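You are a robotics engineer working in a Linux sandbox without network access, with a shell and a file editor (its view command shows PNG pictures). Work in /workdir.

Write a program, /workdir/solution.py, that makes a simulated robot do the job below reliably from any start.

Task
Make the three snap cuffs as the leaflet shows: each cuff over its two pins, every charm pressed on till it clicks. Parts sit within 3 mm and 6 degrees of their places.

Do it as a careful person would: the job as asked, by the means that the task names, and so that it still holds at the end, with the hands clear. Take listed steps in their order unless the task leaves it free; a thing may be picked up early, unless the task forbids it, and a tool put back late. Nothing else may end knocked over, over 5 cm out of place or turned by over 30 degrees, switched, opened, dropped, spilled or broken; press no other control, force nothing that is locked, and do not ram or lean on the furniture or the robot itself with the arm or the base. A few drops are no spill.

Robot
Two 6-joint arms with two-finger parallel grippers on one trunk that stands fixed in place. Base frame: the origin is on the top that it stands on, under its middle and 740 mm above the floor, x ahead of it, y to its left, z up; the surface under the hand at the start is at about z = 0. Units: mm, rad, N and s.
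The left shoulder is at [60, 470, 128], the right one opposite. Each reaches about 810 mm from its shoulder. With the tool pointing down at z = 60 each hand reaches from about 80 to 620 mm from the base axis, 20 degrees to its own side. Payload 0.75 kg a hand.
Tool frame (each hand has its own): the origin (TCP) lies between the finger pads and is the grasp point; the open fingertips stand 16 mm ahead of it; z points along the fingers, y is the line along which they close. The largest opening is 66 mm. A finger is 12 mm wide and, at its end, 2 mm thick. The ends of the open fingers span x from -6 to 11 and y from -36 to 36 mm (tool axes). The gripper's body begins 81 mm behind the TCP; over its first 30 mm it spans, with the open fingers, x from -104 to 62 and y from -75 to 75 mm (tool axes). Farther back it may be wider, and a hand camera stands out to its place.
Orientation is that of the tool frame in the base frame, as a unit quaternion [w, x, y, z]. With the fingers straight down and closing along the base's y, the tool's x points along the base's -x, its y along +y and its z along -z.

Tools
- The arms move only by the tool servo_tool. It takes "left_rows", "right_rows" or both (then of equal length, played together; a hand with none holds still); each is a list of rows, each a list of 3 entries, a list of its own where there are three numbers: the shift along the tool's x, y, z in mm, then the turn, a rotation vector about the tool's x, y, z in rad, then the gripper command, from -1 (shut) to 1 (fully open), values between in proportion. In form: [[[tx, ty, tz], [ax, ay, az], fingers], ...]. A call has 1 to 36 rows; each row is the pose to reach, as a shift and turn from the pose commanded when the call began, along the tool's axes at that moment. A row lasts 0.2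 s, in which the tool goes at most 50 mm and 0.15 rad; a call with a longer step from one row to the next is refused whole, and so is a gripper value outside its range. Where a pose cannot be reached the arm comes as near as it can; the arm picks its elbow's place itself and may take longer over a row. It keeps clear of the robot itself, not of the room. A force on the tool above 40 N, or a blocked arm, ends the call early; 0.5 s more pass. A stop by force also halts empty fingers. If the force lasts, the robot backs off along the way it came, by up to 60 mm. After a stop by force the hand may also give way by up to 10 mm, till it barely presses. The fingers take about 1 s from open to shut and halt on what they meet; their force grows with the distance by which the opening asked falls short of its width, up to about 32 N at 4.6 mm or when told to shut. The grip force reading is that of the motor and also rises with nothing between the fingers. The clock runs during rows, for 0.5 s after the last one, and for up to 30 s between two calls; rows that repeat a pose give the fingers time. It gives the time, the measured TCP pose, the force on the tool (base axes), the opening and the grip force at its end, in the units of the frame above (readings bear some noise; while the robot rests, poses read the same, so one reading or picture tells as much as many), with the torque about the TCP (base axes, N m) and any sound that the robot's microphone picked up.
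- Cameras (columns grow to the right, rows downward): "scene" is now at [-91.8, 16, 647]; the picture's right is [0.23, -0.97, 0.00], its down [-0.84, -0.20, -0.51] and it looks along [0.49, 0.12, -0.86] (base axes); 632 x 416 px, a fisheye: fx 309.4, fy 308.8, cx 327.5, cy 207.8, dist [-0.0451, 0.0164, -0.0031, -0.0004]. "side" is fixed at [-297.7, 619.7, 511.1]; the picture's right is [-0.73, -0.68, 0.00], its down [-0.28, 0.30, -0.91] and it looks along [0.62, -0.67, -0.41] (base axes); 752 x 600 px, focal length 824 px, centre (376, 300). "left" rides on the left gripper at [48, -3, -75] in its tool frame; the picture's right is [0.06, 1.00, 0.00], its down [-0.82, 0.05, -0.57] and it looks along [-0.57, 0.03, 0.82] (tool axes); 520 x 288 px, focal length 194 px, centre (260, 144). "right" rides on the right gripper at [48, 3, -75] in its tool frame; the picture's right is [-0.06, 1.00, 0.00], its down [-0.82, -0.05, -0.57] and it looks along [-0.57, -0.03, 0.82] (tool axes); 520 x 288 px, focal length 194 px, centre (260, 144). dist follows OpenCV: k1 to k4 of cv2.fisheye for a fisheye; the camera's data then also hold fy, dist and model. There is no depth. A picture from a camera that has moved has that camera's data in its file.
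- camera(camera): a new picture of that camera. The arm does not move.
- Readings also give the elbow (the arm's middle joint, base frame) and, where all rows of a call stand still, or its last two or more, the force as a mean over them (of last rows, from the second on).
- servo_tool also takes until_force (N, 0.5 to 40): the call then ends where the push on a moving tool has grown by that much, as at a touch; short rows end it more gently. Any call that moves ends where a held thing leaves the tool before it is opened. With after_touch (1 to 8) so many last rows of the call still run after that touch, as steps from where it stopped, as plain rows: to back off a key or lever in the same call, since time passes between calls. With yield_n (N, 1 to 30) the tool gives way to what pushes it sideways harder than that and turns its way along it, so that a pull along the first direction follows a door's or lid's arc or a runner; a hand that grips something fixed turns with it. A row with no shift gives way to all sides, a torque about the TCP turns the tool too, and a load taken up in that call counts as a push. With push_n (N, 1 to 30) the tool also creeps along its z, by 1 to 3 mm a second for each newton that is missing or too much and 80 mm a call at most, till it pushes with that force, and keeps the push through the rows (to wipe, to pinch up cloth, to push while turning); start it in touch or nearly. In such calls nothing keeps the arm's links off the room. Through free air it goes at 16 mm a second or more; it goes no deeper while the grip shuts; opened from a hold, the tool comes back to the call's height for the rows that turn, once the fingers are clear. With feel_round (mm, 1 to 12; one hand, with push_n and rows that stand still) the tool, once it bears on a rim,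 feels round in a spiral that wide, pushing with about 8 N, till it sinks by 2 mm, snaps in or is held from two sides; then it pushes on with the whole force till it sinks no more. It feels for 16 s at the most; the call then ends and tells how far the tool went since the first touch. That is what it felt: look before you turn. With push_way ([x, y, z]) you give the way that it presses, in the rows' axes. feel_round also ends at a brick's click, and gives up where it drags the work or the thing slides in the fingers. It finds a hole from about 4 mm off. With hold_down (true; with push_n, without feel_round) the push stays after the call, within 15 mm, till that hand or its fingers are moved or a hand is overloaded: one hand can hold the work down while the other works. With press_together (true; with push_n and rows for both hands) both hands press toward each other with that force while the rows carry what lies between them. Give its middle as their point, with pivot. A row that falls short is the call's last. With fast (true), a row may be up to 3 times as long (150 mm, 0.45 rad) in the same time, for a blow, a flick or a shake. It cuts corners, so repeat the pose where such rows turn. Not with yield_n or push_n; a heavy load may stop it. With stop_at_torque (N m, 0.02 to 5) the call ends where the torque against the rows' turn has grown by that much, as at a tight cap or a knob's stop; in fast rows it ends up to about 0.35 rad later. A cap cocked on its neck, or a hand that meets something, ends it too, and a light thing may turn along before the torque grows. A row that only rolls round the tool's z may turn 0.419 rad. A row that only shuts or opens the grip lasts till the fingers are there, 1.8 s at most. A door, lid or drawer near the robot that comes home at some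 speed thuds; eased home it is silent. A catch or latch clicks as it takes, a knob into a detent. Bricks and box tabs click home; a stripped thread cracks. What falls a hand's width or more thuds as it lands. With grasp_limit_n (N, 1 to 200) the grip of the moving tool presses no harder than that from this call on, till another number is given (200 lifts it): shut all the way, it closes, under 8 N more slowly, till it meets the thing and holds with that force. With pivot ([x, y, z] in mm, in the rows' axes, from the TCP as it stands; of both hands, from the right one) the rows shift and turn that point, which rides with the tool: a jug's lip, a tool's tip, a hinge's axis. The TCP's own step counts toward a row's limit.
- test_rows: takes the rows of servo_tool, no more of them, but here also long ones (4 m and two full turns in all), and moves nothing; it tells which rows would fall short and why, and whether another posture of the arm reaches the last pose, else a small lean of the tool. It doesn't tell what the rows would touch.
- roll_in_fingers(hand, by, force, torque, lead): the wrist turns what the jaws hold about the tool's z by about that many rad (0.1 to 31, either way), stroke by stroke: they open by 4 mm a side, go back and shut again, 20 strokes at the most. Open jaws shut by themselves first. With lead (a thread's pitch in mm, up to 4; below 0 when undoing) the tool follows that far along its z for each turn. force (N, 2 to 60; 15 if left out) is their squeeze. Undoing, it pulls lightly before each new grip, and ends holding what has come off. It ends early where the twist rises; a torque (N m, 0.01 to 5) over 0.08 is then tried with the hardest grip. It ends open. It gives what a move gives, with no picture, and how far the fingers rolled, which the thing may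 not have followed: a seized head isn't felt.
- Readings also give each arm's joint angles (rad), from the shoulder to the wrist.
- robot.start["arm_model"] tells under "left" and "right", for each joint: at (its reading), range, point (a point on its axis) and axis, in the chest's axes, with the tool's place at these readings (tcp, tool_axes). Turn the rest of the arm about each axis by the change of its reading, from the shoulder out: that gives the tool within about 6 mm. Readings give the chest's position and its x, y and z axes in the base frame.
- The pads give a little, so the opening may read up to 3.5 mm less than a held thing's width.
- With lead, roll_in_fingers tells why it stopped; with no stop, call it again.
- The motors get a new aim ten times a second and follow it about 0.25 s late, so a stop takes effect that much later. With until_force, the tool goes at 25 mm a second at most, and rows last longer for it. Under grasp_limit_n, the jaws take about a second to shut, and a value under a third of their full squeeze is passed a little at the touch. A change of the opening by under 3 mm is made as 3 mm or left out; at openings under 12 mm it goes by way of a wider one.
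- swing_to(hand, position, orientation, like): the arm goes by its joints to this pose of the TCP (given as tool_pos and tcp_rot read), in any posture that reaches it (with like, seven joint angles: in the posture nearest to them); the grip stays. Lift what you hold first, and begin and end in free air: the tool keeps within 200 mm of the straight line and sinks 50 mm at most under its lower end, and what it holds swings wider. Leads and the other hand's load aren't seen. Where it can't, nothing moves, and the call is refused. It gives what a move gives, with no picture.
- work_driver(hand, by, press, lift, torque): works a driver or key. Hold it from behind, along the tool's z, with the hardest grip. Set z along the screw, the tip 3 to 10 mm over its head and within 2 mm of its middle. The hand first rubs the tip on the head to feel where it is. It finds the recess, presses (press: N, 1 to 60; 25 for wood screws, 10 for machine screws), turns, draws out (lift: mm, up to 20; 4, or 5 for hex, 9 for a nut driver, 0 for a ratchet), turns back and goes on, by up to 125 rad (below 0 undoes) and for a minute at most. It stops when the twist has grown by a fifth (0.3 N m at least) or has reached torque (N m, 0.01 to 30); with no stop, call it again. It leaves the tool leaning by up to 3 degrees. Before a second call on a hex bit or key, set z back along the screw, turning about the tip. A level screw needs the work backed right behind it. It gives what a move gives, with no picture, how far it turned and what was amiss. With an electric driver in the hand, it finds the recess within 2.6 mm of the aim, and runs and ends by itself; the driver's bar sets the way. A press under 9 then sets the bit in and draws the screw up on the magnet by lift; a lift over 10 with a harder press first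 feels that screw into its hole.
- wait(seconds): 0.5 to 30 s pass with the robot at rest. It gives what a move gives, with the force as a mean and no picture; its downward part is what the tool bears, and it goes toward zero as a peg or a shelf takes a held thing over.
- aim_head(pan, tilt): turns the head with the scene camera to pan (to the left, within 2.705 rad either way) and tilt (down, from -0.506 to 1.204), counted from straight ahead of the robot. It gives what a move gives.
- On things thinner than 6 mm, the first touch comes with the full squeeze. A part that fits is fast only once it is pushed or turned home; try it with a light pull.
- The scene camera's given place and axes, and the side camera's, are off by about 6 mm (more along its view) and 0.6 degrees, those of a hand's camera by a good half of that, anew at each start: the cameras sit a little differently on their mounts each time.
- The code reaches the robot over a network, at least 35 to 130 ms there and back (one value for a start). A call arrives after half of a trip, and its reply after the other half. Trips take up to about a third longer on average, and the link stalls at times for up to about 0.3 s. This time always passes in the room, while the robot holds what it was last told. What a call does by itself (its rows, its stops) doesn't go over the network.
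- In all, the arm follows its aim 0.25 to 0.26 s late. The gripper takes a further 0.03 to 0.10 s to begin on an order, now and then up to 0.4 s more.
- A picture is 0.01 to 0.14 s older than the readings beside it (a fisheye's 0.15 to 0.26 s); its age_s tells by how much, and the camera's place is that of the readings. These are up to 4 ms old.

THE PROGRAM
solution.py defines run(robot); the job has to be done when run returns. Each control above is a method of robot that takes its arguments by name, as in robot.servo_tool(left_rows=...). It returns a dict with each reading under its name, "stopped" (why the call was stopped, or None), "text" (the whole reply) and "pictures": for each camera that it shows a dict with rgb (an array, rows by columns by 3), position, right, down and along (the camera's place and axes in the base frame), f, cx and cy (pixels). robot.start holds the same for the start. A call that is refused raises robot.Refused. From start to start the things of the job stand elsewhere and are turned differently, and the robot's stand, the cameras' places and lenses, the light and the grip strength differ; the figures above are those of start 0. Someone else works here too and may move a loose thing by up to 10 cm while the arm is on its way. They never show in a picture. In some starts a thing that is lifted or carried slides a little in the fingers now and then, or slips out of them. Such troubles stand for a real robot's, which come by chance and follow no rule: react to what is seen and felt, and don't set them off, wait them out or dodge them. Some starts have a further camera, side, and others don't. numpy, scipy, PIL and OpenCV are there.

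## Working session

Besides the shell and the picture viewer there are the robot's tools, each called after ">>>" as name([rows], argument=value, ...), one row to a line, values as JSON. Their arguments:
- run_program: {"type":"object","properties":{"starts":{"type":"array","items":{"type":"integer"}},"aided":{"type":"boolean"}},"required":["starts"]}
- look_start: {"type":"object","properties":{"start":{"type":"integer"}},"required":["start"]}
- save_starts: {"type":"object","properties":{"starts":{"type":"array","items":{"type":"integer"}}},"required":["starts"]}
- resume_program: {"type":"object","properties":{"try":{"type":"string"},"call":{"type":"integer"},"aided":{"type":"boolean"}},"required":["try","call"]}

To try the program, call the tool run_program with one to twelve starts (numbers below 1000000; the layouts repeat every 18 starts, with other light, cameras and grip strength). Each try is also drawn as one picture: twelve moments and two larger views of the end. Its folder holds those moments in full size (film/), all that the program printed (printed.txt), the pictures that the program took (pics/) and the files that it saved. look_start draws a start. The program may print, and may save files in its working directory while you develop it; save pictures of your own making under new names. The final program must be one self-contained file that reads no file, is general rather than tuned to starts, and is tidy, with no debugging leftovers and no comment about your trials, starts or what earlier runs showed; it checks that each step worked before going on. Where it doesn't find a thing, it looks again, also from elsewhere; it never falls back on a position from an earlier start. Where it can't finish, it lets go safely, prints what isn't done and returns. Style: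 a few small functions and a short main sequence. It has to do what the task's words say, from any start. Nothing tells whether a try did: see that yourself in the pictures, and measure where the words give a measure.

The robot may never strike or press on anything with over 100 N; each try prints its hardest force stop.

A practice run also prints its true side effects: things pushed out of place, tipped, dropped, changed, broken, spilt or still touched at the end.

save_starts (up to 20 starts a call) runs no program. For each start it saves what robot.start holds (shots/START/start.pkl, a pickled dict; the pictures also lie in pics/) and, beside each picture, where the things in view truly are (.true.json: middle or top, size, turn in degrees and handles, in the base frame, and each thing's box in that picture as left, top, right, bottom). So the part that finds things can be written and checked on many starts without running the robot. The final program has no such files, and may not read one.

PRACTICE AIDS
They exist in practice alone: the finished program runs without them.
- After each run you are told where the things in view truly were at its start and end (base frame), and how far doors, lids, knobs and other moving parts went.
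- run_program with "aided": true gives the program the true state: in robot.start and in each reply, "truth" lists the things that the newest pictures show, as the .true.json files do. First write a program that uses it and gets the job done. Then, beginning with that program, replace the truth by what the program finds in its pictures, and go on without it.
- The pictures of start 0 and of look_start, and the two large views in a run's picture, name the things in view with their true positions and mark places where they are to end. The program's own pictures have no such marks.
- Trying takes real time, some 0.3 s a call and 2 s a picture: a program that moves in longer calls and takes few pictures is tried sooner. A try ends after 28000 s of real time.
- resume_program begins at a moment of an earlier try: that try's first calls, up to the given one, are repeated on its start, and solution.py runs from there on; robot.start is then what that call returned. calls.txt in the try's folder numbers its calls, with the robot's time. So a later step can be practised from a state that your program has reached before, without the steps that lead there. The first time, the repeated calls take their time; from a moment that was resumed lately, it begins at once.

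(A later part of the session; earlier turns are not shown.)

```bash
cd /workdir; cat src/a_base.py src/b_vision.py src/c_arm.py
```

```text
import itertools

import cv2
import numpy as np
from numpy.linalg import inv, norm
from scipy.optimize import least_squares
from scipy.spatial.transform import Rotation

# ---------------------------------------------------------------- geometry (mm, rad)

def rot(v):
    return Rotation.from_rotvec(v).as_matrix()


def rotvec(R):
    return Rotation.from_matrix(R[:3, :3]).as_rotvec()


def unit(v):
    return np.asarray(v, float) / (norm(v, axis=-1, keepdims=True) + 1e-12)


def wrapped(angle):
    return (angle + np.pi) % (2 * np.pi) - np.pi


def pose(p=(0, 0, 0), R=np.eye(3)):
    T = np.eye(4)
    T[:3, :3], T[:3, 3] = R[:3, :3], p
    return T


def nudge(x):
    return pose(x[:3], rot(x[3:6]))


def apply(T, X):
    return np.asarray(X, float) @ T[:3, :3].T + T[:3, 3]


def shifted(T, d):
    return pose(T[:3, 3] + d, T)


def gap(A, B):
    """Shift and turn from pose A to pose B, in base axes."""
    return np.r_[B[:3, 3] - A[:3, 3], rotvec(B[:3, :3] @ A[:3, :3].T)]


def heading(T):
    return np.arctan2(T[1, 0], T[0, 0])


def downward(yaw, lean=0.0):
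    """Fingers down, turned by yaw about the vertical and leaning toward the camera's side (degrees)."""
    return rot([0, 0, np.radians(yaw)]) @ rot([0, np.radians(lean), 0]) @ np.diag([-1.0, 1, -1])


UP = np.array([0, 0, 1.0])
TIP = pose([3, 0, 16])
JOINTS = [0, 1, 3, 4, 5, 6]


# ---------------------------------------------------------------- pictures and outline fitting

def sample(image, uv):
    flat = uv.reshape(-1, uv.shape[-2], 2).astype("f4")
    values = cv2.remap(image, flat, None, cv2.INTER_LINEAR, borderMode=cv2.BORDER_REPLICATE)
    return values.reshape(uv.shape[:-1] + image.shape[2:])


def toned(colours):
    """Log colours in which shadows count for less."""
    light = colours.mean(-1, keepdims=True)
    return 0.6 * light + 1.5 * (colours - light)


def camera_pose(picture):
    return pose(picture["position"], np.transpose([picture[k] for k in ("right", "down", "along")]))


class View:
    """A picture as logs of red, green, blue and their maximum, the camera's pose, and the part that the fingers leave free."""

    def __init__(self, picture, camera):
        self.picture, self.camera = picture, camera
        self.image = np.log(np.dstack([picture["rgb"], picture["rgb"].max(-1)]).astype("f4") + 25)
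        self.free = np.pad(np.ones(np.subtract(self.image.shape[:2], 6), "f4"), 3)
        down, right = np.gradient(self.image[..., :3], axis=(0, 1))
        self.grain = cv2.GaussianBlur(np.stack([right * right, right * down, down * down], -1).sum(2), (0, 0), 0.7)

    def project(self, X):
        p, c = self.picture, apply(inv(self.camera), X)
        uv = c[..., :2] / np.maximum(c[..., 2:], 1)
        if "dist" in p:
            angle = np.arctan(norm(uv, axis=-1, keepdims=True))
            uv = unit(uv) * angle * (1 + sum(k * angle ** (2 * i + 2) for i, k in enumerate(p["dist"])))
        return uv * [p["f"], p.get("fy", p["f"])] + [p["cx"] - 0.5, p["cy"] - 0.5]

    def hide(self, X):
        cv2.fillPoly(self.free, [self.project(X).round().astype("i4")], 0)
        cv2.polylines(self.free, [self.project(X).round().astype("i4")], True, 0, 7)

    def contrast(self, uv, normal, tint, width=1.5):
        return ((sample(self.image, uv - width * normal) - sample(self.image, uv + width * normal)) * tint).sum(-1)

    def edginess(self, uv, normal):
        """How clearly an edge of any kind runs across each normal, up to 1."""
        grain, (x, y) = sample(self.grain, uv), normal.T
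        across, along = (np.sqrt(abs((grain * np.c_[a * a, 2 * a * b, b * b]).sum(-1))) for a, b in ((x, y), (y, -x)))
        return np.tanh((across - 1.5 * along) / 0.06) * sample(self.free, uv)

    def edges(self, uv, normal, tint, reach):
        """Offset of the nearest strong fall of each tint along each normal, and its weight."""
        s = np.arange(-reach - 1.5, reach + 1.6, 0.5)
        profile = (sample(self.image, uv[:, None] + s[:, None] * normal[:, None]) * tint[:, None]).sum(-1)
        fall, s = np.maximum(profile[:, :-3] - profile[:, 3:], 0), s[:-3] + 0.75
        best = np.argmax(fall * np.exp(-0.5 * (s / (1.2 * reach)) ** 2), 1)
        peak = fall[np.arange(len(best)), best]
        w = np.maximum(fall - 0.6 * peak[:, None], 0) * (abs(s - s[best, None]) < 2.1) + 1e-9
        return w @ s / w.sum(1), np.minimum(peak / 0.1, 1) * (sample(self.free, uv) > 0.99)


def line(a, b, count):
    """Edge points, each with a second point just ahead of it; the inside lies to their right."""
    points = np.linspace(a, b, 2 * count + 1)[1::2]
    return np.stack([points, points + 0.1 * unit(np.subtract(b, a))], 1)


def rectangle(x, half_x, half_y, z, step):
    corners = np.array([[x - half_x, half_y, z], [x + half_x, half_y, z], [x + half_x, -half_y, z], [x - half_x, -half_y, z]])
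    return np.concatenate([line(a, b, max(4, int(norm(b - a) / step))) for a, b in zip(corners, np.roll(corners, -1, 0))])


def circle(x, radius, z, count):
    a = -(np.arange(count)[:, None] + [0, 0.01]) * 2 * np.pi / count
    return np.stack([x + radius * np.cos(a), radius * np.sin(a), z + 0 * a], -1)


def normals(uv):
    return unit(uv[:, 1] - uv[:, 0])[:, ::-1] * [1, -1]


def fit(outline, measure, sigma, reaches, x=None):
    """Robustly fit the parameters of outline(x) to edges; gives x, its information and the misses."""
    sigma = np.asarray(sigma, float)
    x, prior = np.zeros(len(sigma)) if x is None else x, np.diag(sigma ** -2)
    for reach in reaches:
        uv = outline(x)
        normal = normals(uv)
        offset, weight = measure(uv[:, 0], normal, reach)
        J = np.stack([((outline(x + e) - uv)[:, 0] * normal).sum(1) / e.sum() for e in np.diag(sigma / 1000)], 1)
        step = np.zeros(len(x))
        for _ in range(6):
            weighted = J.T * 4 * weight / (1 + ((offset - J @ step) / max(0.5, reach / 4)) ** 2)
            step = np.linalg.solve(weighted @ J + prior, weighted @ offset - prior @ x)
        x = x + step
    return x, weighted @ J, (abs(offset - J @ step) < 0.8) & (weight > 0.4)


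def locate(view, model, guess, sigma, search, halo=0.01):
    """Pose of a model (edge points, tints) near a guess, its information, and the share of edges that agree."""
    points, tint = model
    ahead = apply(inv(view.camera) @ guess, points)[:, 0, 2] > 40
    points, tint = points[ahead], tint[ahead]

    def outline(x):
        uv = view.project(apply(guess @ nudge(x), points))
        return uv + x[6] * normals(uv)[:, None]

    uv, sigma = outline(np.zeros(7)), np.r_[sigma, halo]
    normal, middle, best = normals(uv), view.project(guess[:3, 3]), []
    steps = np.arange(-search, search + 1, 2.0)
    shifts = np.stack(np.meshgrid(steps, steps), -1).reshape(-1, 1, 2)
    for turn, scale in itertools.product(*(((-0.06, -0.03, 0, 0.03, 0.06),) * 2 if search > 16 else ((0,), (0,)))):
        moved = (uv[:, 0] - middle) @ rot(turn * UP)[:2, :2] * (1 + scale) + middle + shifts
        score = (np.clip(view.contrast(moved, normal, tint, 2), -0.2, 0.2) * sample(view.free, moved)).sum(1)
        best.append((score.max(), moved[score.argmax()]))
    found = max(best, key=lambda b: b[0])[1]
    x = fit(outline, lambda p, n, _: (((found - p) * n).sum(1), 0.02 * sample(view.free, found)), sigma, (20, 20))[0]
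    x, information, agree = fit(outline, lambda p, n, r: view.edges(p, n, tint, r), sigma, (6, 4, 3, 2, 2), x)
    return guess @ nudge(x), information[:6, :6], agree.sum() / max(sample(view.free, outline(x)[:, 0]).sum(), 20)


def tinted(*parts):
    return np.concatenate([p for p, _ in parts]), np.concatenate([np.tile(t, (len(p), 1)) for p, t in parts])


# ---------------------------------------------------------------- the things

CUFFS = {"brown": (46, ("teal", "yellow", "teal")),
         "black": (0, ("red", "white", "white", "red")),
         "beige": (-46, ("purple", "green", "purple"))}
WOOD, PALE, COOL = (1.3, 0.3, -0.9, 0), (0.4, 0.7, 0.4, 0), (-1, 0, 1, 0)
DARK, BRIGHT = (-0.33, -0.33, -0.33, 0), (0, 0, 0, 1)
RING_TINT = {"brown": (-0.5, 0, 1, 0), "black": BRIGHT, "beige": (-1.3, -0.3, 1.4, 0)}
LEATHER = {"brown": (-0.1, -0.45, -0.65), "black": (-0.8, -0.8, -0.7), "beige": (0.7, 0.52, 0.2)}
FINGER = np.concatenate([line([7.9, 7.9, -14], [5.3, 2.6, -1.4], 10), line([3.5, 0, 0], [-3.3, 0, 0], 5),
                         line([-5.3, 0.15, -1.5], [-15.5, 3.06, -30], 14)])
FINGER_SHADOW = np.array([[-26, 6, -60], [-4.8, 0, 0], [5, 0, 0], [5, 2, 0], [13.8, 19.7, -42], [13.8, 80, -42], [-43, 80, -60], [-43, 6, -60]])


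def sockets(colour):
    count = len(CUFFS[colour][1])
    return 34 * (np.arange(count) - (count - 1) / 2)


def seat(jig, colour):
    """Pose of a cuff on its pins; a cuff's frame has x along it and its origin under its middle."""
    return jig @ pose([CUFFS[colour][0], 0, 20], rot(UP * np.pi / 2))


def jig_model(covered=()):
    ridges = [(rectangle(x, 9, 104, 20, 8), PALE) for colour, (x, _) in CUFFS.items() if colour not in covered]
    return tinted((rectangle(0, 70, 115, 12, 4), WOOD), *ridges)


def box(u, v, half_u, half_v):
    return np.clip(0.5 - np.maximum(abs(u) - half_u, abs(v) - half_v) / 2, 0, 1)


class Map:
    """The table from above, in cells of 2 mm, with colours relative to the bare table."""

    def __init__(self, view, z):
        self.x, self.y = np.mgrid[0:640:2, -560:400:2]
        image = sample(view.image, view.project(np.stack([self.x, self.y, z + 0 * self.x], -1)))[..., :3]
        self.image = image - np.median(image[40:230], (0, 1))

    def match(self, cues, turns, size=140):
        """Best place for a set of cues, each a map of likeness and a template that it should fill."""
        x, y = np.mgrid[-size:size + 1:2, -size:size + 1:2]
        best = []
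        for a in np.radians(turns):
            score = 1
            for likeness, template in cues:
                kernel = template(x * np.cos(a) + y * np.sin(a), y * np.cos(a) - x * np.sin(a)).astype("f4")
                kernel /= kernel[kernel > 0].sum()
                score = score * cv2.filter2D(likeness.astype("f4"), -1, kernel, borderType=cv2.BORDER_CONSTANT).clip(0)
            best.append((score.max(), self.x.flat[score.argmax()], self.y.flat[score.argmax()], a))
        score, x, y, a = max(best)
        return pose([x, y, 0], rot(a * UP)), score ** (1 / len(cues))

    def find_jig(self):
        wood = np.clip((self.image[..., 0] - self.image[..., 2]) / 0.35, 0, 1)
        return self.match([(wood, lambda u, v: 3 * box(u, v, 70, 115) - 2 * box(u, v, 84, 129))], np.arange(-30, 31, 1.5))

    def find_cuff(self, colour):
        def near_socket(u, v):
            return np.hypot(abs(u[..., None] - sockets(colour)).min(-1), v)

        miss = self.image - LEATHER[colour]
        light = miss.mean(-1)
        leather = np.exp(-(light / 0.6) ** 2 - (norm(miss - light[..., None], axis=-1) / 0.25) ** 2)
        metal = np.clip(1.3 - (self.image[..., 0] - self.image[..., 2]) / 0.3, 0, 1) * np.clip(1.5 + self.image[..., 2] / 0.3, 0, 1)
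        return self.match([(leather, lambda u, v: 1.4 * box(u, v, 100, 9) * (near_socket(u, v) > 12) - 0.4 * box(u, v, 112, 20) * (near_socket(u, v) > 12)),
                           (metal, lambda u, v: 1.15 * (near_socket(u, v) < 8) - 0.15 * box(u, v, 100, 8))], np.arange(-90, 90, 2.5))

    def find_leaflet(self, jig):
        """The leaflet's foot edge; its x points into the leaflet."""
        light = cv2.GaussianBlur(self.image.mean(-1), (0, 0), 1)
        rise = np.clip((np.roll(light, -2, 0) - np.roll(light, 2, 0)) / 0.25, -1, 1) * (self.x > jig[0, 3] + 90)
        return self.match([(rise, lambda u, v: box(u, v, 2, 205))], np.arange(-24, 25, 1.0), 210)

    def blobs(self, least):
        """Places, colours and scores of the patches of a charm's size that differ from all that is around them."""
        core, around = (cv2.GaussianBlur(toned(self.image), (0, 0), blur) for blur in (1.8, 1))
        steps = circle(0, 8, 0, 12)[:, 0, :2].round().astype(int)
        score = np.sort([norm(core - np.roll(around, step, (0, 1)), axis=-1) for step in steps], 0)[:4].mean(0)
        peak = (score == cv2.dilate(score, np.ones((11, 11)))) & (score > least)
        return np.c_[self.x[peak], self.y[peak], np.full(peak.sum(), 12.0)], cv2.GaussianBlur(self.image, (0, 0), 1.5)[peak], score[peak]

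    def clutter(self):
        """How far the surroundings of each cell are from bare table."""
        tones = cv2.GaussianBlur(toned(self.image), (0, 0), 1.5)
        edges = norm(np.concatenate(np.gradient(tones, axis=(0, 1)), -1), axis=-1)
        return cv2.dilate(edges + 0.05 * norm(tones, axis=-1), cv2.getStructuringElement(cv2.MORPH_ELLIPSE, (35, 35)))


# ---------------------------------------------------------------- the arms

BODY = np.array([[x, side * y, z] for side in (1, 0, -1) for x, y, z in
                 ((-107, 22, -118), (-95, 22, -108), (59, 75, -97), (-30, 75, -97), (-35, 35, -216), (35, 35, -216))])


class Trouble(Exception):
    """A step did not work."""


class Unreachable(Trouble):
    """No posture of the arm suits a place."""


class Chain:
    """Kinematics of one arm, from its joint angles to the point between its fingertips."""

    # Errors: six joint offsets, the hand's turn on the wrist, two sags, the arm's place on the map.
    SIGMA = np.array([0.025, 0.015, 0.015, 0.06, 0.03, 0.06, 0.005, 0.005, 0.005, 0.01, 0.01, 12, 12, 0.015])
    SOFTNESS = np.array([3.5, 3.5, 3.5, 12, 12, 12]) * 1e-6  # rad per N mm

    def __init__(self, start, side):
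        model, chest = start["arm_model"][side], np.array(start["chest position"])
        self.zero = np.array(model["at"])[JOINTS]
        self.low, self.high = (np.array(model["range"])[JOINTS] + [0.08, -0.08]).T
        self.high[0] = 1.335  # turned farther inward, the arm meets the robot's body
        self.low[4] = 0.4  # a straighter wrist spins its roll joints
        self.points, self.axes = np.array(model["point"])[JOINTS] + chest, unit(np.array(model["axis"])[JOINTS])
        self.tip = pose(model["tcp"] + chest, rot(rotvec(np.array(model["tool_axes"]).T))) @ TIP

    def forward(self, q, errors=None):
        T, axes, points = np.eye(4), [], []
        if errors is not None:
            q = q + errors[:6] + np.r_[0, errors[9:11] * self.forward(q)[1][2, 1:3] / 500, 0, 0, 0]
            T = pose([errors[11], errors[12] - 300 * errors[13], 0], rot(errors[13] * UP))
        for axis, point, R in zip(self.axes, self.points, rot(self.axes * (q - self.zero)[:, None])):
            axes.append(T[:3, :3] @ axis)
            points.append(apply(T, point))
            T = T @ pose(point - R @ point, R)
        T = T @ self.tip if errors is None else T @ self.tip @ pose(R=rot(errors[6:9]))
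        return T, np.vstack([np.cross(axes, T[:3, 3] - points).T, np.transpose(axes)])

    def wrist(self, T):
        return T[:3, 3] - 216 * T[:3, 2] - self.points[0]

    def solve(self, goal, errors=None):
        """Joint angles for a pose, or None if it is out of reach."""
        weight, wrist = np.array([1, 1, 1, 200, 200, 200]), self.wrist(goal)
        waist, way = np.arctan2(wrist[1], wrist[0]), np.sign(self.axes[0, 2])
        q = np.array([way * waist, 0.2, 1.4, 0, 1.4, way * wrapped(waist - np.arctan2(-goal[0, 1], goal[1, 1]))])
        for _ in range(30):
            T, J = self.forward(q, errors)
            miss, J = gap(T, goal) * weight, J * weight[:, None]
            if norm(miss) < 0.03:
                return wrapped(q)
            step = np.linalg.solve(J.T @ J + 4 * np.eye(6), J.T @ miss)
            q = q + step * min(1, 0.4 / abs(step).max())
        return None


class Hand:
    """One arm. Poses are those of the point between its fingertips, on the map of the table."""

    def __init__(self, robot, side, table):
        self.robot, self.side, self.table, self.chain = robot, side, table, Chain(robot.start, side)
        self.sign = 1 if side == "left" else -1
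        self.reply, self.width, self.clicked, self.parked = robot.start, 66.0, False, False
        self.errors, self.sightings = np.zeros(len(Chain.SIGMA)), []
        self.aim, self.doubt = self.read_pose(), 10.0
        self.mount = inv(self.aim) @ camera_pose(robot.start["pictures"][side])

    def read(self, name):
        return np.array(self.reply[f"{self.side}_{name}"])

    def joints(self):
        return self.read("joint angles")[JOINTS]

    def read_pose(self):
        w, x, y, z = self.read("tcp_rot")
        return pose(self.read("tool_pos"), Rotation.from_quat([x, y, z, w]).as_matrix()) @ TIP

    def remainder(self):
        return inv(self.chain.forward(self.joints())[0]) @ self.read_pose()

    def pose(self):
        return self.chain.forward(self.joints(), self.errors)[0] @ self.remainder()

    def bearing(self, point):
        """The yaw, in degrees, at which the hand points away from its shoulder."""
        x, y, _ = point - self.chain.points[0]
        return np.degrees(np.arctan2(y, x))

    def look(self):
        view = View(self.listen(self.robot.camera(camera=self.side))["pictures"][self.side], self.pose() @ self.mount)
        for side in (1, -1):
            view.hide(apply(self.pose(), (FINGER_SHADOW + [0, self.read("width") / 2, 0]) * [1, side, 1]))
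        view.free[250:] = 0
        return view

    def friction(self, q):
        """How far the aim must lie from each joint to hold it, and how much farther to move it."""
        reach = norm(self.chain.wrist(self.chain.forward(q)[0])[:2])
        return np.array([0, 0.0146 - 5.6e-5 * reach, 0, 0, 0, 0]), np.array([2.5, 7 + 0.029 * reach, 6, 2.5, 3.5, 3.5]) * 1e-3

    def rows(self, aims):
        steps = [TIP @ inv(self.aim) @ aim @ inv(TIP) for aim in aims]
        return [[T[:3, 3].tolist(), rotvec(T).tolist(), self.width / 33 - 1] for T in steps]

    def listen(self, reply):
        self.clicked |= any(line.startswith("heard") and "snap" in line for line in reply.get("text", "").splitlines())
        return reply

    def send(self, aims):
        """Play the aims; tells whether all were played."""
        self.parked = False
        for i in range(0, len(aims), 36):
            self.reply = self.listen(self.robot.servo_tool(**{self.side + "_rows": self.rows(aims[i:i + 36])}))
            self.aim = aims[i:i + 36][-1]
            if self.reply["stopped"] or "out of reach" in self.reply["text"]:
                self.aim, self.doubt = self.chain.forward(self.joints() + self.friction(self.joints())[0])[0], 10.0
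                return False
        return True

    def path(self, start, q0, q1, speed):
        """A straight way to the joint angles q1 that turns the hand as the joints do."""
        begin, end = self.chain.forward(q0)[0], self.chain.forward(q1)[0]
        count = int(max(norm(gap(start, end)[:3]) / speed, norm(gap(start, end)[3:]) / 0.1, norm(q1 - q0) / 0.11)) + 1
        return [pose(start[:3, 3] + t * gap(start, end)[:3], rot((1 - t) * gap(begin, start)[3:]) @ self.chain.forward(q0 + t * (q1 - q0))[0][:3, :3])
                for t in np.arange(1, count + 1) / count]

    def joints_for(self, goal):
        q = self.chain.solve(goal @ inv(self.remainder()), self.errors)
        if q is None:
            raise Unreachable(f"the {self.side} hand cannot reach {goal[:3, 3].round()}")
        return q

    def move(self, *goals, speed=35, touching=False):
        """Go through the poses, with the joints' friction allowed for; gives the miss at the last."""
        aims, q, start = [self.aim], self.joints(), self.pose()
        for goal in goals:
            last, q = q, self.joints_for(goal)
            (rest, band), way = self.friction(q), np.clip((q - last) / 0.002, -1, 1)
            aims += self.path(aims[-1], last, q + rest + band * way, speed)
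        if self.send(aims[1:] + aims[-1:] * 3 + [self.chain.forward(q + rest)[0]]) and not touching:
            # The commanded pose cannot be read, so each free move refines the estimate of it.
            self.doubt += 0.06 + (norm(gap(start, goals[-1])[:3]) / 300) ** 2
            self.doubt /= 1 + self.doubt
            self.aim = self.chain.forward(q + rest + self.doubt * (self.joints() - q) * (abs(way) == 1))[0]
        return gap(self.pose(), goals[-1])

    def settle(self, goal, within=0.6, level=1.5, turn=0.02):
        """Repeat a move until the hand stands right across, in height and in yaw, or is blocked."""
        miss = gap(self.pose(), goal)
        for attempt in range(8):
            if (norm(miss[:2]) < within and abs(miss[2]) < level and abs(miss[5]) < turn) or (attempt > 1 and norm(miss[:3]) > 5):
                break
            self.move(shifted(goal, -UP * miss[2] * (abs(miss[2]) < 0.7 * level)))
            miss = gap(self.pose(), goal)
        return miss

    def descend(self, goal, speed=5):
        """Go gently down to a pose; tells whether nothing was in the way."""
        return self.move(goal, speed=speed, touching=True)[2] > -3.5

    def press(self, most, give):
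        """Push straight down, ever harder, until it clicks or the hand has sunk by give; then ease off."""
        q, height = self.chain.solve(self.aim), self.pose()[2, 3]
        per_newton = -Chain.SOFTNESS * self.chain.forward(self.joints())[1][2]
        for force in np.arange(2.5, 1.5 * most, 2.5):
            if self.clicked or not self.send([self.chain.forward(q + force * per_newton)[0]] * 2):
                break
            if self.read("force")[2] > most or self.pose()[2, 3] < height - give:
                break
        self.move(self.pose(), speed=10, touching=True)

    def grip(self, width):
        self.width = width
        self.send([self.aim] * 3)
        return float(self.read("width"))

    def lift(self, height, speed=15):
        self.move(shifted(self.pose(), UP * height), speed=speed)

    def fits(self, goal):
        """Whether the pose suits the joints and keeps the hand's body clear."""
        if norm(self.chain.wrist(goal)) > 590 or not self.table.clear(apply(goal, BODY)):
            return False
        q = self.chain.solve(goal, self.errors)
        return q is not None and (self.chain.low < q).all() and (q < self.chain.high).all()

    def in_reach(self, goals):
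        """Whether the way through the poses is clear of the table's things and of the robot itself."""
        aims, q, start = [self.aim], self.joints(), self.pose()
        for goal in goals:
            last, q = q, self.chain.solve(goal, self.errors)
            if q is None:
                return False
            between = [pose(start[:3, 3] + t * gap(start, goal)[:3], self.chain.forward(last + t * (q - last), self.errors)[0]) for t in (0.25, 0.5, 0.75)]
            if norm(q - last) > 0.5 and not all(self.table.clear(apply(T, BODY), -8) for T in between):
                return False
            aims, start = aims + self.path(aims[-1], last, q, 35)[::-3][::-1], goal
        return "every row is in reach" in self.listen(self.robot.test_rows(**{self.side + "_rows": self.rows(aims[1:][-36:])}))["text"]

    def travel(self, *goals, height=55):
        """Go up, across and down to the first pose, if all the poses can be reached."""
        up, down = ([shifted(T, UP * (height - T[2, 3]))] * int(T[2, 3] < height - 5) for T in (self.pose(), goals[0]))
        hub = [pose([280, 220 * self.sign, height + 20], T) for T in (self.pose(), goals[0])]
        for way in (up + down, up + hub + down):
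            if self.in_reach(way + list(goals)):
                if norm(self.move(*way, goals[0])[:3]) > 20 or self.reply["stopped"]:
                    raise Trouble(f"the {self.side} hand was stopped on its way")
                return True
        return False

    def park(self):
        goal = pose([300, 470 * self.sign, 260], downward(0))
        if not self.parked and not self.travel(goal, height=90):
            if norm(self.move(shifted(self.pose(), [20, 0, 40]), goal)[:3]) > 60:
                raise Trouble(f"the {self.side} hand could not get out of the way")
        self.parked = True
```

```bash
cd /workdir; cat src/d_calibrate.py src/e_charmvision.py src/f_table.py src/g_cuffs.py
```

```text
# ---------------------------------------------------------------- calibration

def calibrate_camera(hand):
    """Find where the camera sits on the hand, from the fingers' outlines at two openings."""
    views, fingers = [], []
    for width in (66, 24):
        finger = FINGER + [0, hand.grip(width) / 2, 0]
        fingers.append(np.concatenate([finger[:, ::-1], finger * [1, -1, 1]]))
        views.append(View(hand.look().picture, hand.mount))
    tint = np.tile(DARK, (len(fingers[0]), 1))

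    def outline(x):
        uv = views[0].project(apply(hand.mount @ inv(hand.mount @ nudge(x)), np.concatenate(fingers)))
        return uv + x[6] * normals(uv)[:, None]

    def each(uv, normal):
        return zip(views, np.split(uv, 2), np.split(normal, 2))

    def score(x):
        uv = outline(x)
        return sum(np.minimum(view.contrast(p, n, tint), 0.15).sum() for view, p, n in each(uv[:, 0], normals(uv)))

    def measure(uv, normal, reach):
        return np.hstack([view.edges(p, n, tint, reach) for view, p, n in each(uv, normal)]) * [[1], [3]]

    across = np.arange(-7.5, 8, 1.5)
    x = max((np.r_[d, 0, 0, 0, 0] for d in itertools.product(across, across, range(-12, 13, 4))), key=score)
    x, _, agree = fit(outline, measure, [3, 3, 5, 0.005, 0.005, 0.005, 0.4], (3, 2, 2, 2), x)
    if agree.mean() > 0.85:
        hand.mount = hand.mount @ nudge(x)
    return agree.mean() > 0.85


def learn(hand, jig, seen, information):
    """Refit the arm's errors, so that all sightings of the jig so far put it in its place."""
    noise = np.diag([0.4, 0.4, 0.4, 0.002, 0.002, 0.002]) ** 2
    weight = np.linalg.cholesky(inv(inv(information + 1e-4 * np.eye(6)) + noise)).T
    hand.sightings.append((hand.joints(), hand.remainder() @ inv(hand.pose()) @ seen, weight))

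    def misses(x):
        return np.concatenate([x] + [w @ gap(np.eye(4), inv(jig) @ hand.chain.forward(q, x * Chain.SIGMA)[0] @ T) for q, T, w in hand.sightings])

    hand.errors = least_squares(misses, hand.errors / Chain.SIGMA, loss="soft_l1", f_scale=2, max_nfev=6).x * Chain.SIGMA


def calibrate(hand, jig):
    """Look at the jig from several sides to learn how far the arm truly is from its readings."""
    postures = ((-5, 110, 140, -90, 10), (30, 50, 110, -50, 10), (-10, 110, 75, -90, 0), (-45, 0, 120, 0, 30),
                (-35, -30, 75, 25, 10), (0, 20, 75, -60, -15), (20, 30, 110, -150, 20))
    mounted = False
    for x, y, z, yaw, lean in postures:
        goal = jig @ pose([x, y * hand.sign, z], downward(yaw * hand.sign, lean))
        if not hand.fits(goal) or not hand.travel(goal, height=0):
            continue
        mounted = mounted or calibrate_camera(hand)
        if mounted:
            hand.grip(66) if hand.width < 66 else None
            seen, information, share = locate(hand.look(), jig_model(), jig, [15, 15, 15, 0.08, 0.08, 0.08], 12 if len(hand.sightings) > 1 else 30)
            if share > 0.6:
                learn(hand, jig, seen, information)
    if len(hand.sightings) < 3:
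        raise Trouble(f"the {hand.side} hand could not be calibrated on the jig")


# ---------------------------------------------------------------- seeing charms
# A charm's frame lies in the middle of the bright face that it turns upward, with z out of that face.

RIM = 9.5
TILTS = [UP] + [rot(a * UP) @ rot([0, 0.5, 0]) @ UP for a in np.arange(8) * np.pi / 4]
HUES = {"red": (2, -1, -1), "yellow": (1.1, 0.9, -2), "green": (-1.3, 2, -0.7), "teal": (-2, 1, 1), "purple": (0.3, -2, 1.7)}


def facing(point, axis):
    turn = np.cross(UP, axis)
    return pose(point, rot(unit(turn) * np.arctan2(norm(turn), axis[2])))


def lying(eye):
    """Axes and outlines of a charm that lies on a face."""
    return [(axis, apply(facing([0, 0, 0], axis), circle(0, RIM, 0, 24))) for axis in TILTS]


def standing(eye):
    """Axes and outlines of a charm that stands on its edge, as seen from the eye."""
    shapes = []
    for a in np.arctan2(eye[1], eye[0]) + np.radians(np.arange(-85, 90, 10)):
        axis = np.array([np.cos(a), np.sin(a), 0])
        ring, side = apply(facing([0, 0, 0], axis), circle(0, RIM, 0, 36)), RIM * unit(np.cross(eye, axis))
        arc = ring[unit(ring[:, 0]) @ unit(np.cross(axis, side)) > 0.4]
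        ends = [line(p - axis, p - 5.5 * axis, 5) for p in (side, -side)]
        shapes.append((unit(axis + 0.12 * UP), np.concatenate([arc, arc - 6.5 * axis, *ends])))
    return shapes


def spot(view, point, reach, shapes=lying, least=0.58, step=1.0):
    """Frames of the charms within reach of a point, taken to be at its height; the nearest comes first."""
    steps = np.arange(-reach, reach + 0.1, step)
    grid = np.stack(np.meshgrid(steps, steps, [0]), -1)[:, :, 0] + point
    axes, outlines = zip(*shapes(view.camera[:3, 3] - point))
    scores = [view.edginess(view.project(grid[..., None, :] + o[:, 0]), normals(view.project(o + point))).mean(-1) for o in outlines]
    score = cv2.GaussianBlur(np.max(scores, 0), (0, 0), 0.6 / step)
    peaks = (score == cv2.dilate(score, np.ones((int(21 / step),) * 2))) & (score > least)
    return sorted((facing(p, axes[i]) for p, i in zip(grid[peaks], np.argmax(scores, 0)[peaks])), key=lambda T: norm(T[:3, 3] - point))


def spot_standing(view, point, reach, step=1.0):
    """Frames of the charms that stand on their edges, with nothing but plain table around them."""
    def busy(T):
        around = view.project(circle(0, 21, 0, 40)[:, 0] + T[:3, 3])
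        return np.percentile(sample(view.grain, around)[:, ::2].sum(1) * sample(view.free, around), 90) > 0.04 ** 2

    return [T for T in spot(view, np.r_[point[:2], RIM], reach, standing, 0.35, step) if not busy(T)]


def fit_rim(views, points, sigma_z, sigma_tilt=0.5):
    """Pose of a rim from views in which it was spotted at these points, and the share of edges that agree."""
    ring, count = circle(0, 1, 0, 36), len(views)
    rays = [unit(p - view.camera[:3, 3]) for view, p in zip(views, points)]
    across = [np.eye(3) - np.outer(r, r) for r in rays] + [np.outer(UP, UP) / sigma_z ** 2]
    middle = np.linalg.solve(sum(across), sum(a @ p for a, p in zip(across, list(points) + [points[-1]])))
    sigma = np.r_[10, 10, sigma_z, sigma_tilt, sigma_tilt, 0.3, np.full(2 * count, 0.7)]

    def outline(x):
        rim = apply(pose(middle + x[:3], rot([x[3], x[4], 0])), ring * (RIM + x[5]))
        return np.concatenate([view.project(rim) + shift for view, shift in zip(views, x[6:].reshape(-1, 2))])

    def attempt(axis, tint):
        def measure(uv, normal, reach):
            parts = zip(views, np.split(uv, count), np.split(normal, count))
            return np.hstack([view.edges(p, n, np.tile(tint, (len(p), 1)), reach) for view, p, n in parts])

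        x = np.r_[0, 0, 0, np.cross(UP, axis)[:2], 0, np.ravel([v.project(p) - v.project(middle) for v, p in zip(views, points)])]
        x, _, agree = fit(outline, measure, sigma, (3, 2, 1.5, 1.5), x)
        uv = outline(x)
        offset, weight = measure(uv[:, 0], normals(uv), 1.5)
        right_size = abs(x[5]) < 1
        return right_size * ((weight / (1 + (offset / 0.5) ** 2)).mean() + 0.25 * (tint is BRIGHT)), x, right_size * agree.mean()

    axes = TILTS[:1] + TILTS[1::2] * (sigma_tilt > 0.1)
    _, x, share = max((attempt(axis, tint) for axis in axes for tint in (BRIGHT, COOL, DARK)), key=lambda a: a[0])
    return pose(middle + x[:3], rot([x[3], x[4], 0])), share


def looks(view, T):
    """The colour of a dome's most vivid part, and how uneven its middle is, as it is where a stud shows."""
    def patch(radii):
        points = np.concatenate([circle(0, r, 2, 16)[:, 0] for r in radii])
        return points, sample(view.image, view.project(apply(T, points)))[:, :3]

    colours = patch((2, 4, 5.5, 6.5))[1]
    hues = colours - colours.mean(1, keepdims=True)
    points, colours = patch((1, 2, 3, 4, 5))
    uneven = colours.mean(1) - points @ np.linalg.lstsq(points, colours.mean(1), rcond=None)[0]
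    return np.r_[hues[np.argsort(norm(hues, axis=1))[-24:]].mean(0), uneven.std()]


def colour_of(views, T):
    *hue, uneven = np.median([looks(view, T) for view in views], 0)
    if norm(hue) > 0.3:
        return max(HUES, key=lambda name: unit(HUES[name]) @ hue)
    return "upside down" if uneven > 0.035 else "white"


def crowding(views, places):
    """How unlike plain ground the two fingers' places look."""
    costs = []
    for view in views:
        uv = view.project(places)
        tones = toned(sample(view.image, uv)[..., :3])
        edges = sum(np.maximum(norm(np.diff(tones, axis=axis), axis=-1) - 0.04, 0).mean() for axis in (1, 2))
        if sample(view.free, uv).min() > 0.5:
            costs.append(10 * edges + max(norm(tones[0].mean((0, 1)) - tones[1].mean((0, 1))) - 0.15, 0))
    return np.mean(costs) if costs else 0.5


def finger_places(point, yaw):
    x, y = np.meshgrid(np.linspace(-6, 6, 9), np.linspace(12.5, 20, 6))
    return apply(pose(point, rot(np.radians(yaw) * UP)), [np.stack([x, side * y, 0 * x], -1) for side in (1, -1)])


# ---------------------------------------------------------------- the table

LEANS = (0, -12, -24, 15, 30, -36, 39, -46)


class Charm:
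    """A charm, or a patch of the scene that may be one."""

    def __init__(self, frame, colour=None, views=(), tone=np.zeros(3), doubt=0):
        self.frame, self.point, self.colour, self.views, self.tone, self.doubt = frame, frame[:3, 3], colour, views, tone, doubt

    def unlikeness(self, colour):
        if self.colour is not None:
            return -9 if self.colour == colour else 0 if self.colour in ("upside down", "on edge") else 9
        hue = self.tone - self.tone.mean()
        if colour == "white":
            return self.doubt + norm(hue) - 0.5 * self.tone.mean()
        return self.doubt + norm(np.cross(hue, unit(HUES[colour]))) - hue @ unit(HUES[colour])


class Table:
    """What has been seen on the table, and the two hands that work on it."""

    def __init__(self, robot):
        self.robot, self.jig, self.leaflet, self.scene = robot, None, None, None
        self.hands = [Hand(robot, side, self) for side in ("right", "left")]
        self.cuffs, self.laid, self.charms, self.blanks, self.socket = {}, [], [], [], np.zeros(3)

    def survey(self, pan=0.0):
        """Picture the whole table with both arms out of the way, and list what may be charms."""
        for hand in self.hands:
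            hand.park()
        self.robot.aim_head(pan=pan, tilt=1.05)
        self.robot.wait(seconds=0.5)
        picture = self.robot.camera(camera="scene")["pictures"]["scene"]
        self.scene = View(picture, camera_pose(picture))
        top = Map(self.scene, 10)
        jig, score = top.find_jig()
        if self.jig is None:
            if score < 0.6:
                raise Trouble("the jig was not found")
            self.jig, self.leaflet = jig, Map(self.scene, 0).find_leaflet(jig)[0]
        for colour in CUFFS:
            cuff, score = (seat(self.jig, colour), 1) if colour in self.laid else Map(self.scene, 21).find_cuff(colour)
            self.cuffs.pop(colour, None)
            if score > 0.4:
                self.cuffs[colour] = pose([*cuff[:2, 3], 20 if colour in self.laid else 16], cuff)
        self.charms, tabs, eye = [], apply(self.jig, [[0, 126, 12], [0, -126, 12]]), self.scene.camera[:3, 3]
        for point, tone, score in zip(*top.blobs(0.28)):
            on_cuff = eye + (point - eye) * (eye[2] - 30) / (eye[2] - 10)
            if self.is_free(point) and self.is_free(on_cuff) and all(norm((point - blank)[:2]) > 6 for blank in self.blanks):
                doubt = 2 * max(0.42 - score, 0) + 0.4 * (norm(tabs - point, axis=1).min() < 12 or bool(self.laid) and self.on_jig(point, 10))
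                self.charms.append(Charm(pose(point), tone=tone, doubt=doubt))

    def sweep(self):
        """Search the table piece by piece with the hands' cameras; yields each piece with a view that shows it."""
        pieces = np.array([[x, y, RIM] for y in range(-490, 200, 40) for x in range(60, 600, 40) if self.in_bounds([x, y, 0])])
        while len(pieces):
            distances = norm(pieces[:, None] - pieces, axis=-1)
            aim = np.argmax((distances < 130).sum(1))
            shown = distances[aim] == 0
            try:
                hand = self.approach(pieces[aim], LEANS, lambda R: [pose(pieces[aim], R) @ pose([0, 0, -120])])[0]
                hand.grip(66)
                view = hand.look()
                corners = view.project(pieces[:, None] + circle(0, 30, 0, 8)[:, 0])
                shown |= (norm(pieces - view.camera[:3, 3], axis=1) < 280) & (sample(view.free, corners).min(1) > 0.5)
                yield from ((piece, view) for piece in pieces[shown])
            except Unreachable:
                pass
            pieces = pieces[~shown]

    def in_bounds(self, point):
        """Whether a point is on the open table, in reach."""
        into = apply(inv(self.leaflet), point)
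        return (not (into[0] > -12 and abs(into[1]) < 240) and 35 < point[0] < 600 and -530 < point[1] < 200
                and norm(point[:2]) > 65 and norm(np.subtract(point[:2], [60, -470])) > 100)

    def is_free(self, point):
        """Whether a loose charm can lie at the point: in bounds, and on no socket but the one in hand."""
        for colour, cuff in self.cuffs.items():
            x, y, _ = apply(inv(cuff), point)
            if np.hypot(x - sockets(colour), y).min() < (11 if colour in self.laid else 20) and norm((point - self.socket)[:2]) > 12:
                return False
        return self.in_bounds(point)

    def on_jig(self, points, margin):
        return (abs(apply(inv(self.jig), points)[..., :2]) < np.add([70, 115], margin)).all(-1)

    def height(self, points):
        """Height of the jig and its cuffs under the points."""
        x, y = np.moveaxis(abs(apply(inv(self.jig), points)[..., :2]), -1, 0)
        ridge = (np.minimum(x, abs(x - 46)) < (13 if self.laid else 10)) & (y < 105)
        return np.where(ridge, 26 if self.laid else 20, 12 * self.on_jig(points, 1))

    def clear(self, body, margin=0):
        """Whether points of a hand's body are clear of all that stands on the table."""
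        if self.jig is None:
            return True
        into = apply(inv(self.leaflet), body)
        at_leaflet = (into[:, 0] > 0.2 * into[:, 2] - 15 - margin) & (abs(into[:, 1]) < 240)
        return (body[:, 2] > margin + 22 + 20 * self.on_jig(body, 25)).all() and not at_leaflet.any()

    def bare_places(self, hand):
        """Places with nothing around them, the handiest first."""
        top = Map(self.scene, 0)
        cost = 8000 * np.maximum(top.clutter() - 0.025, 0) + np.hypot(top.x - 230, top.y - (100 if hand.sign > 0 else -190))
        for x, y, _ in [charm.point for charm in self.charms] + self.blanks:
            cost += 500 * (np.hypot(top.x - x, top.y - y) < 50)
        while cost.min() < 400:
            place = np.array([top.x.flat[cost.argmin()], top.y.flat[cost.argmin()], 0.0])
            cost += 500 * (np.hypot(top.x - place[0], top.y - place[1]) < 30)
            if self.in_bounds(place):
                yield place

    def approach(self, point, leans, poses, cost=lambda hand, yaw, lean: 0, hands=None):
        """Take a hand to the first of poses(R), in the handiest orientation R that reaches them all."""
        options = []
        for hand, turn, lean in itertools.product(hands or self.hands, range(-135, 136, 15), leans):
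            yaw = hand.bearing(point) + turn
            effort = abs(turn) / 250 + abs(lean) / 80 + 0.3 * hand.parked + norm(point - hand.chain.points[0]) / 500
            options.append((effort + cost(hand, yaw, lean), hand, yaw, lean))
        for _, hand, yaw, lean in sorted(options, key=lambda option: option[0]):
            if self.take(hand, poses(downward(yaw, lean))):
                return hand, yaw, lean
        raise Unreachable(f"no hand reaches {point.round()}")

    def take(self, hand, goals):
        """Take a hand to the first pose, with the other one out of the way, if it reaches them all."""
        if not all(hand.fits(goal) for goal in goals):
            return False
        self.hands[hand is self.hands[0]].park()
        return hand.travel(*goals)


# ---------------------------------------------------------------- laying cuffs

def find_rings(view, colour, guess, sigma, search, places=None):
    """Pose of a cuff from its socket rings, and the share of their edges that agree."""
    points = np.concatenate([circle(x, 9, 7, 28) for x in (sockets(colour) if places is None else places)])
    return locate(view, tinted((points, RING_TINT[colour])), guess, sigma, search, halo=1)[::2]


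def ends(T):
    return T, T @ pose(R=rot(UP * np.pi))


def reach_cuff(table, colour):
    """Take a hand over a cuff; gives the hand, its grasp, and the cuff's poses here and on the pins."""
    if colour not in table.cuffs:
        raise Trouble(f"the {colour} cuff was not found")
    options = itertools.product(table.hands[::-1], (0, -12, -24, 15), ends(table.cuffs[colour]), ends(seat(table.jig, colour)))
    for hand, lean, cuff, goal in options:
        grasp, hand.width = pose(-2 * UP, downward(0, lean)), 40
        outward = all(abs(wrapped(heading(T) - np.radians(hand.bearing(T[:3, 3])))) < 1.7 for T in (cuff, goal))
        if outward and hand.fits(goal @ grasp) and table.take(hand, [shifted(cuff @ grasp, UP * 55), cuff @ grasp]):
            return hand, grasp, cuff, goal
    raise Trouble(f"no hand reaches the {colour} cuff")


def pick_cuff(hand, colour, grasp, cuff):
    """Grip a cuff across its middle; gives its pose in the hand."""
    for height, search in ((25, 24), (12, 8)):
        cuff, share = find_rings(hand.look(), colour, cuff, [10, 10, 8, 0.01, 0.02, 0.06], search)
        if share < 0.65:
            raise Trouble(f"the {colour} cuff is not where it was seen")
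        goal = shifted(cuff @ grasp, UP * max(0, 2.5 - cuff[2, 3]))
        hand.settle(shifted(goal, UP * height), 1.2)
    if hand.descend(goal) and 19 < hand.grip(0) < 27:
        held = inv(hand.pose()) @ cuff
        hand.lift(45 - cuff[2, 3])
        return held
    hand.grip(40)
    raise Trouble(f"the {colour} cuff was not gripped")


def lower_cuff(table, hand, colour, held, goal):
    """Line the held cuff up over its pins and lower it, feeling round for them if need be."""
    for x, y in ((0, 0), (0, 0), (1.3, 0), (-1.3, 0), (0, 1), (0, -1), (2.5, 0), (-2.5, 0), (1.3, 1), (-1.3, -1), (1.3, -1), (-1.3, 1)):
        hand.move(shifted(goal @ inv(held), UP * 16))
        if hand.read("width") < 15:
            raise Trouble(f"the {colour} cuff slipped out")
        cuff, share = find_rings(hand.look(), colour, hand.pose() @ held, [4, 1, 2, 0.02, 0.05, 0.02], 10)
        held = inv(hand.pose()) @ cuff if share > 0.6 else held
        aim = goal @ pose([x, y, 0]) @ inv(held)
        hand.settle(shifted(aim, UP * 11), 0.4, turn=0.003)
        if hand.descend(shifted(aim, UP * 2), 2):
            hand.descend(shifted(aim, -UP), 2)
            break
    hand.move(hand.pose(), touching=True)


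def lay_cuff(table, colour):
    hand, grasp, cuff, goal = reach_cuff(table, colour)
    held = pick_cuff(hand, colour, grasp, cuff)
    hand.move(shifted(goal @ inv(held), [-40, 40 * hand.sign, 25]), speed=25)
    lower_cuff(table, hand, colour, held, goal)
    hand.grip(36)
    hand.lift(35)
    cuff, share = find_rings(hand.look(), colour, goal, [4, 4, 4, 0.01, 0.05, 0.04], 6)
    pins = [[-88, 0, 0], [88, 0, 0]]
    if share < 0.65 or (abs(apply(cuff, pins) - apply(goal, pins)) > [3, 3, 4.5]).any():
        raise Trouble(f"the {colour} cuff is not over its pins")
    table.laid.append(colour)
    table.cuffs[colour] = seat(table.jig, colour)
```

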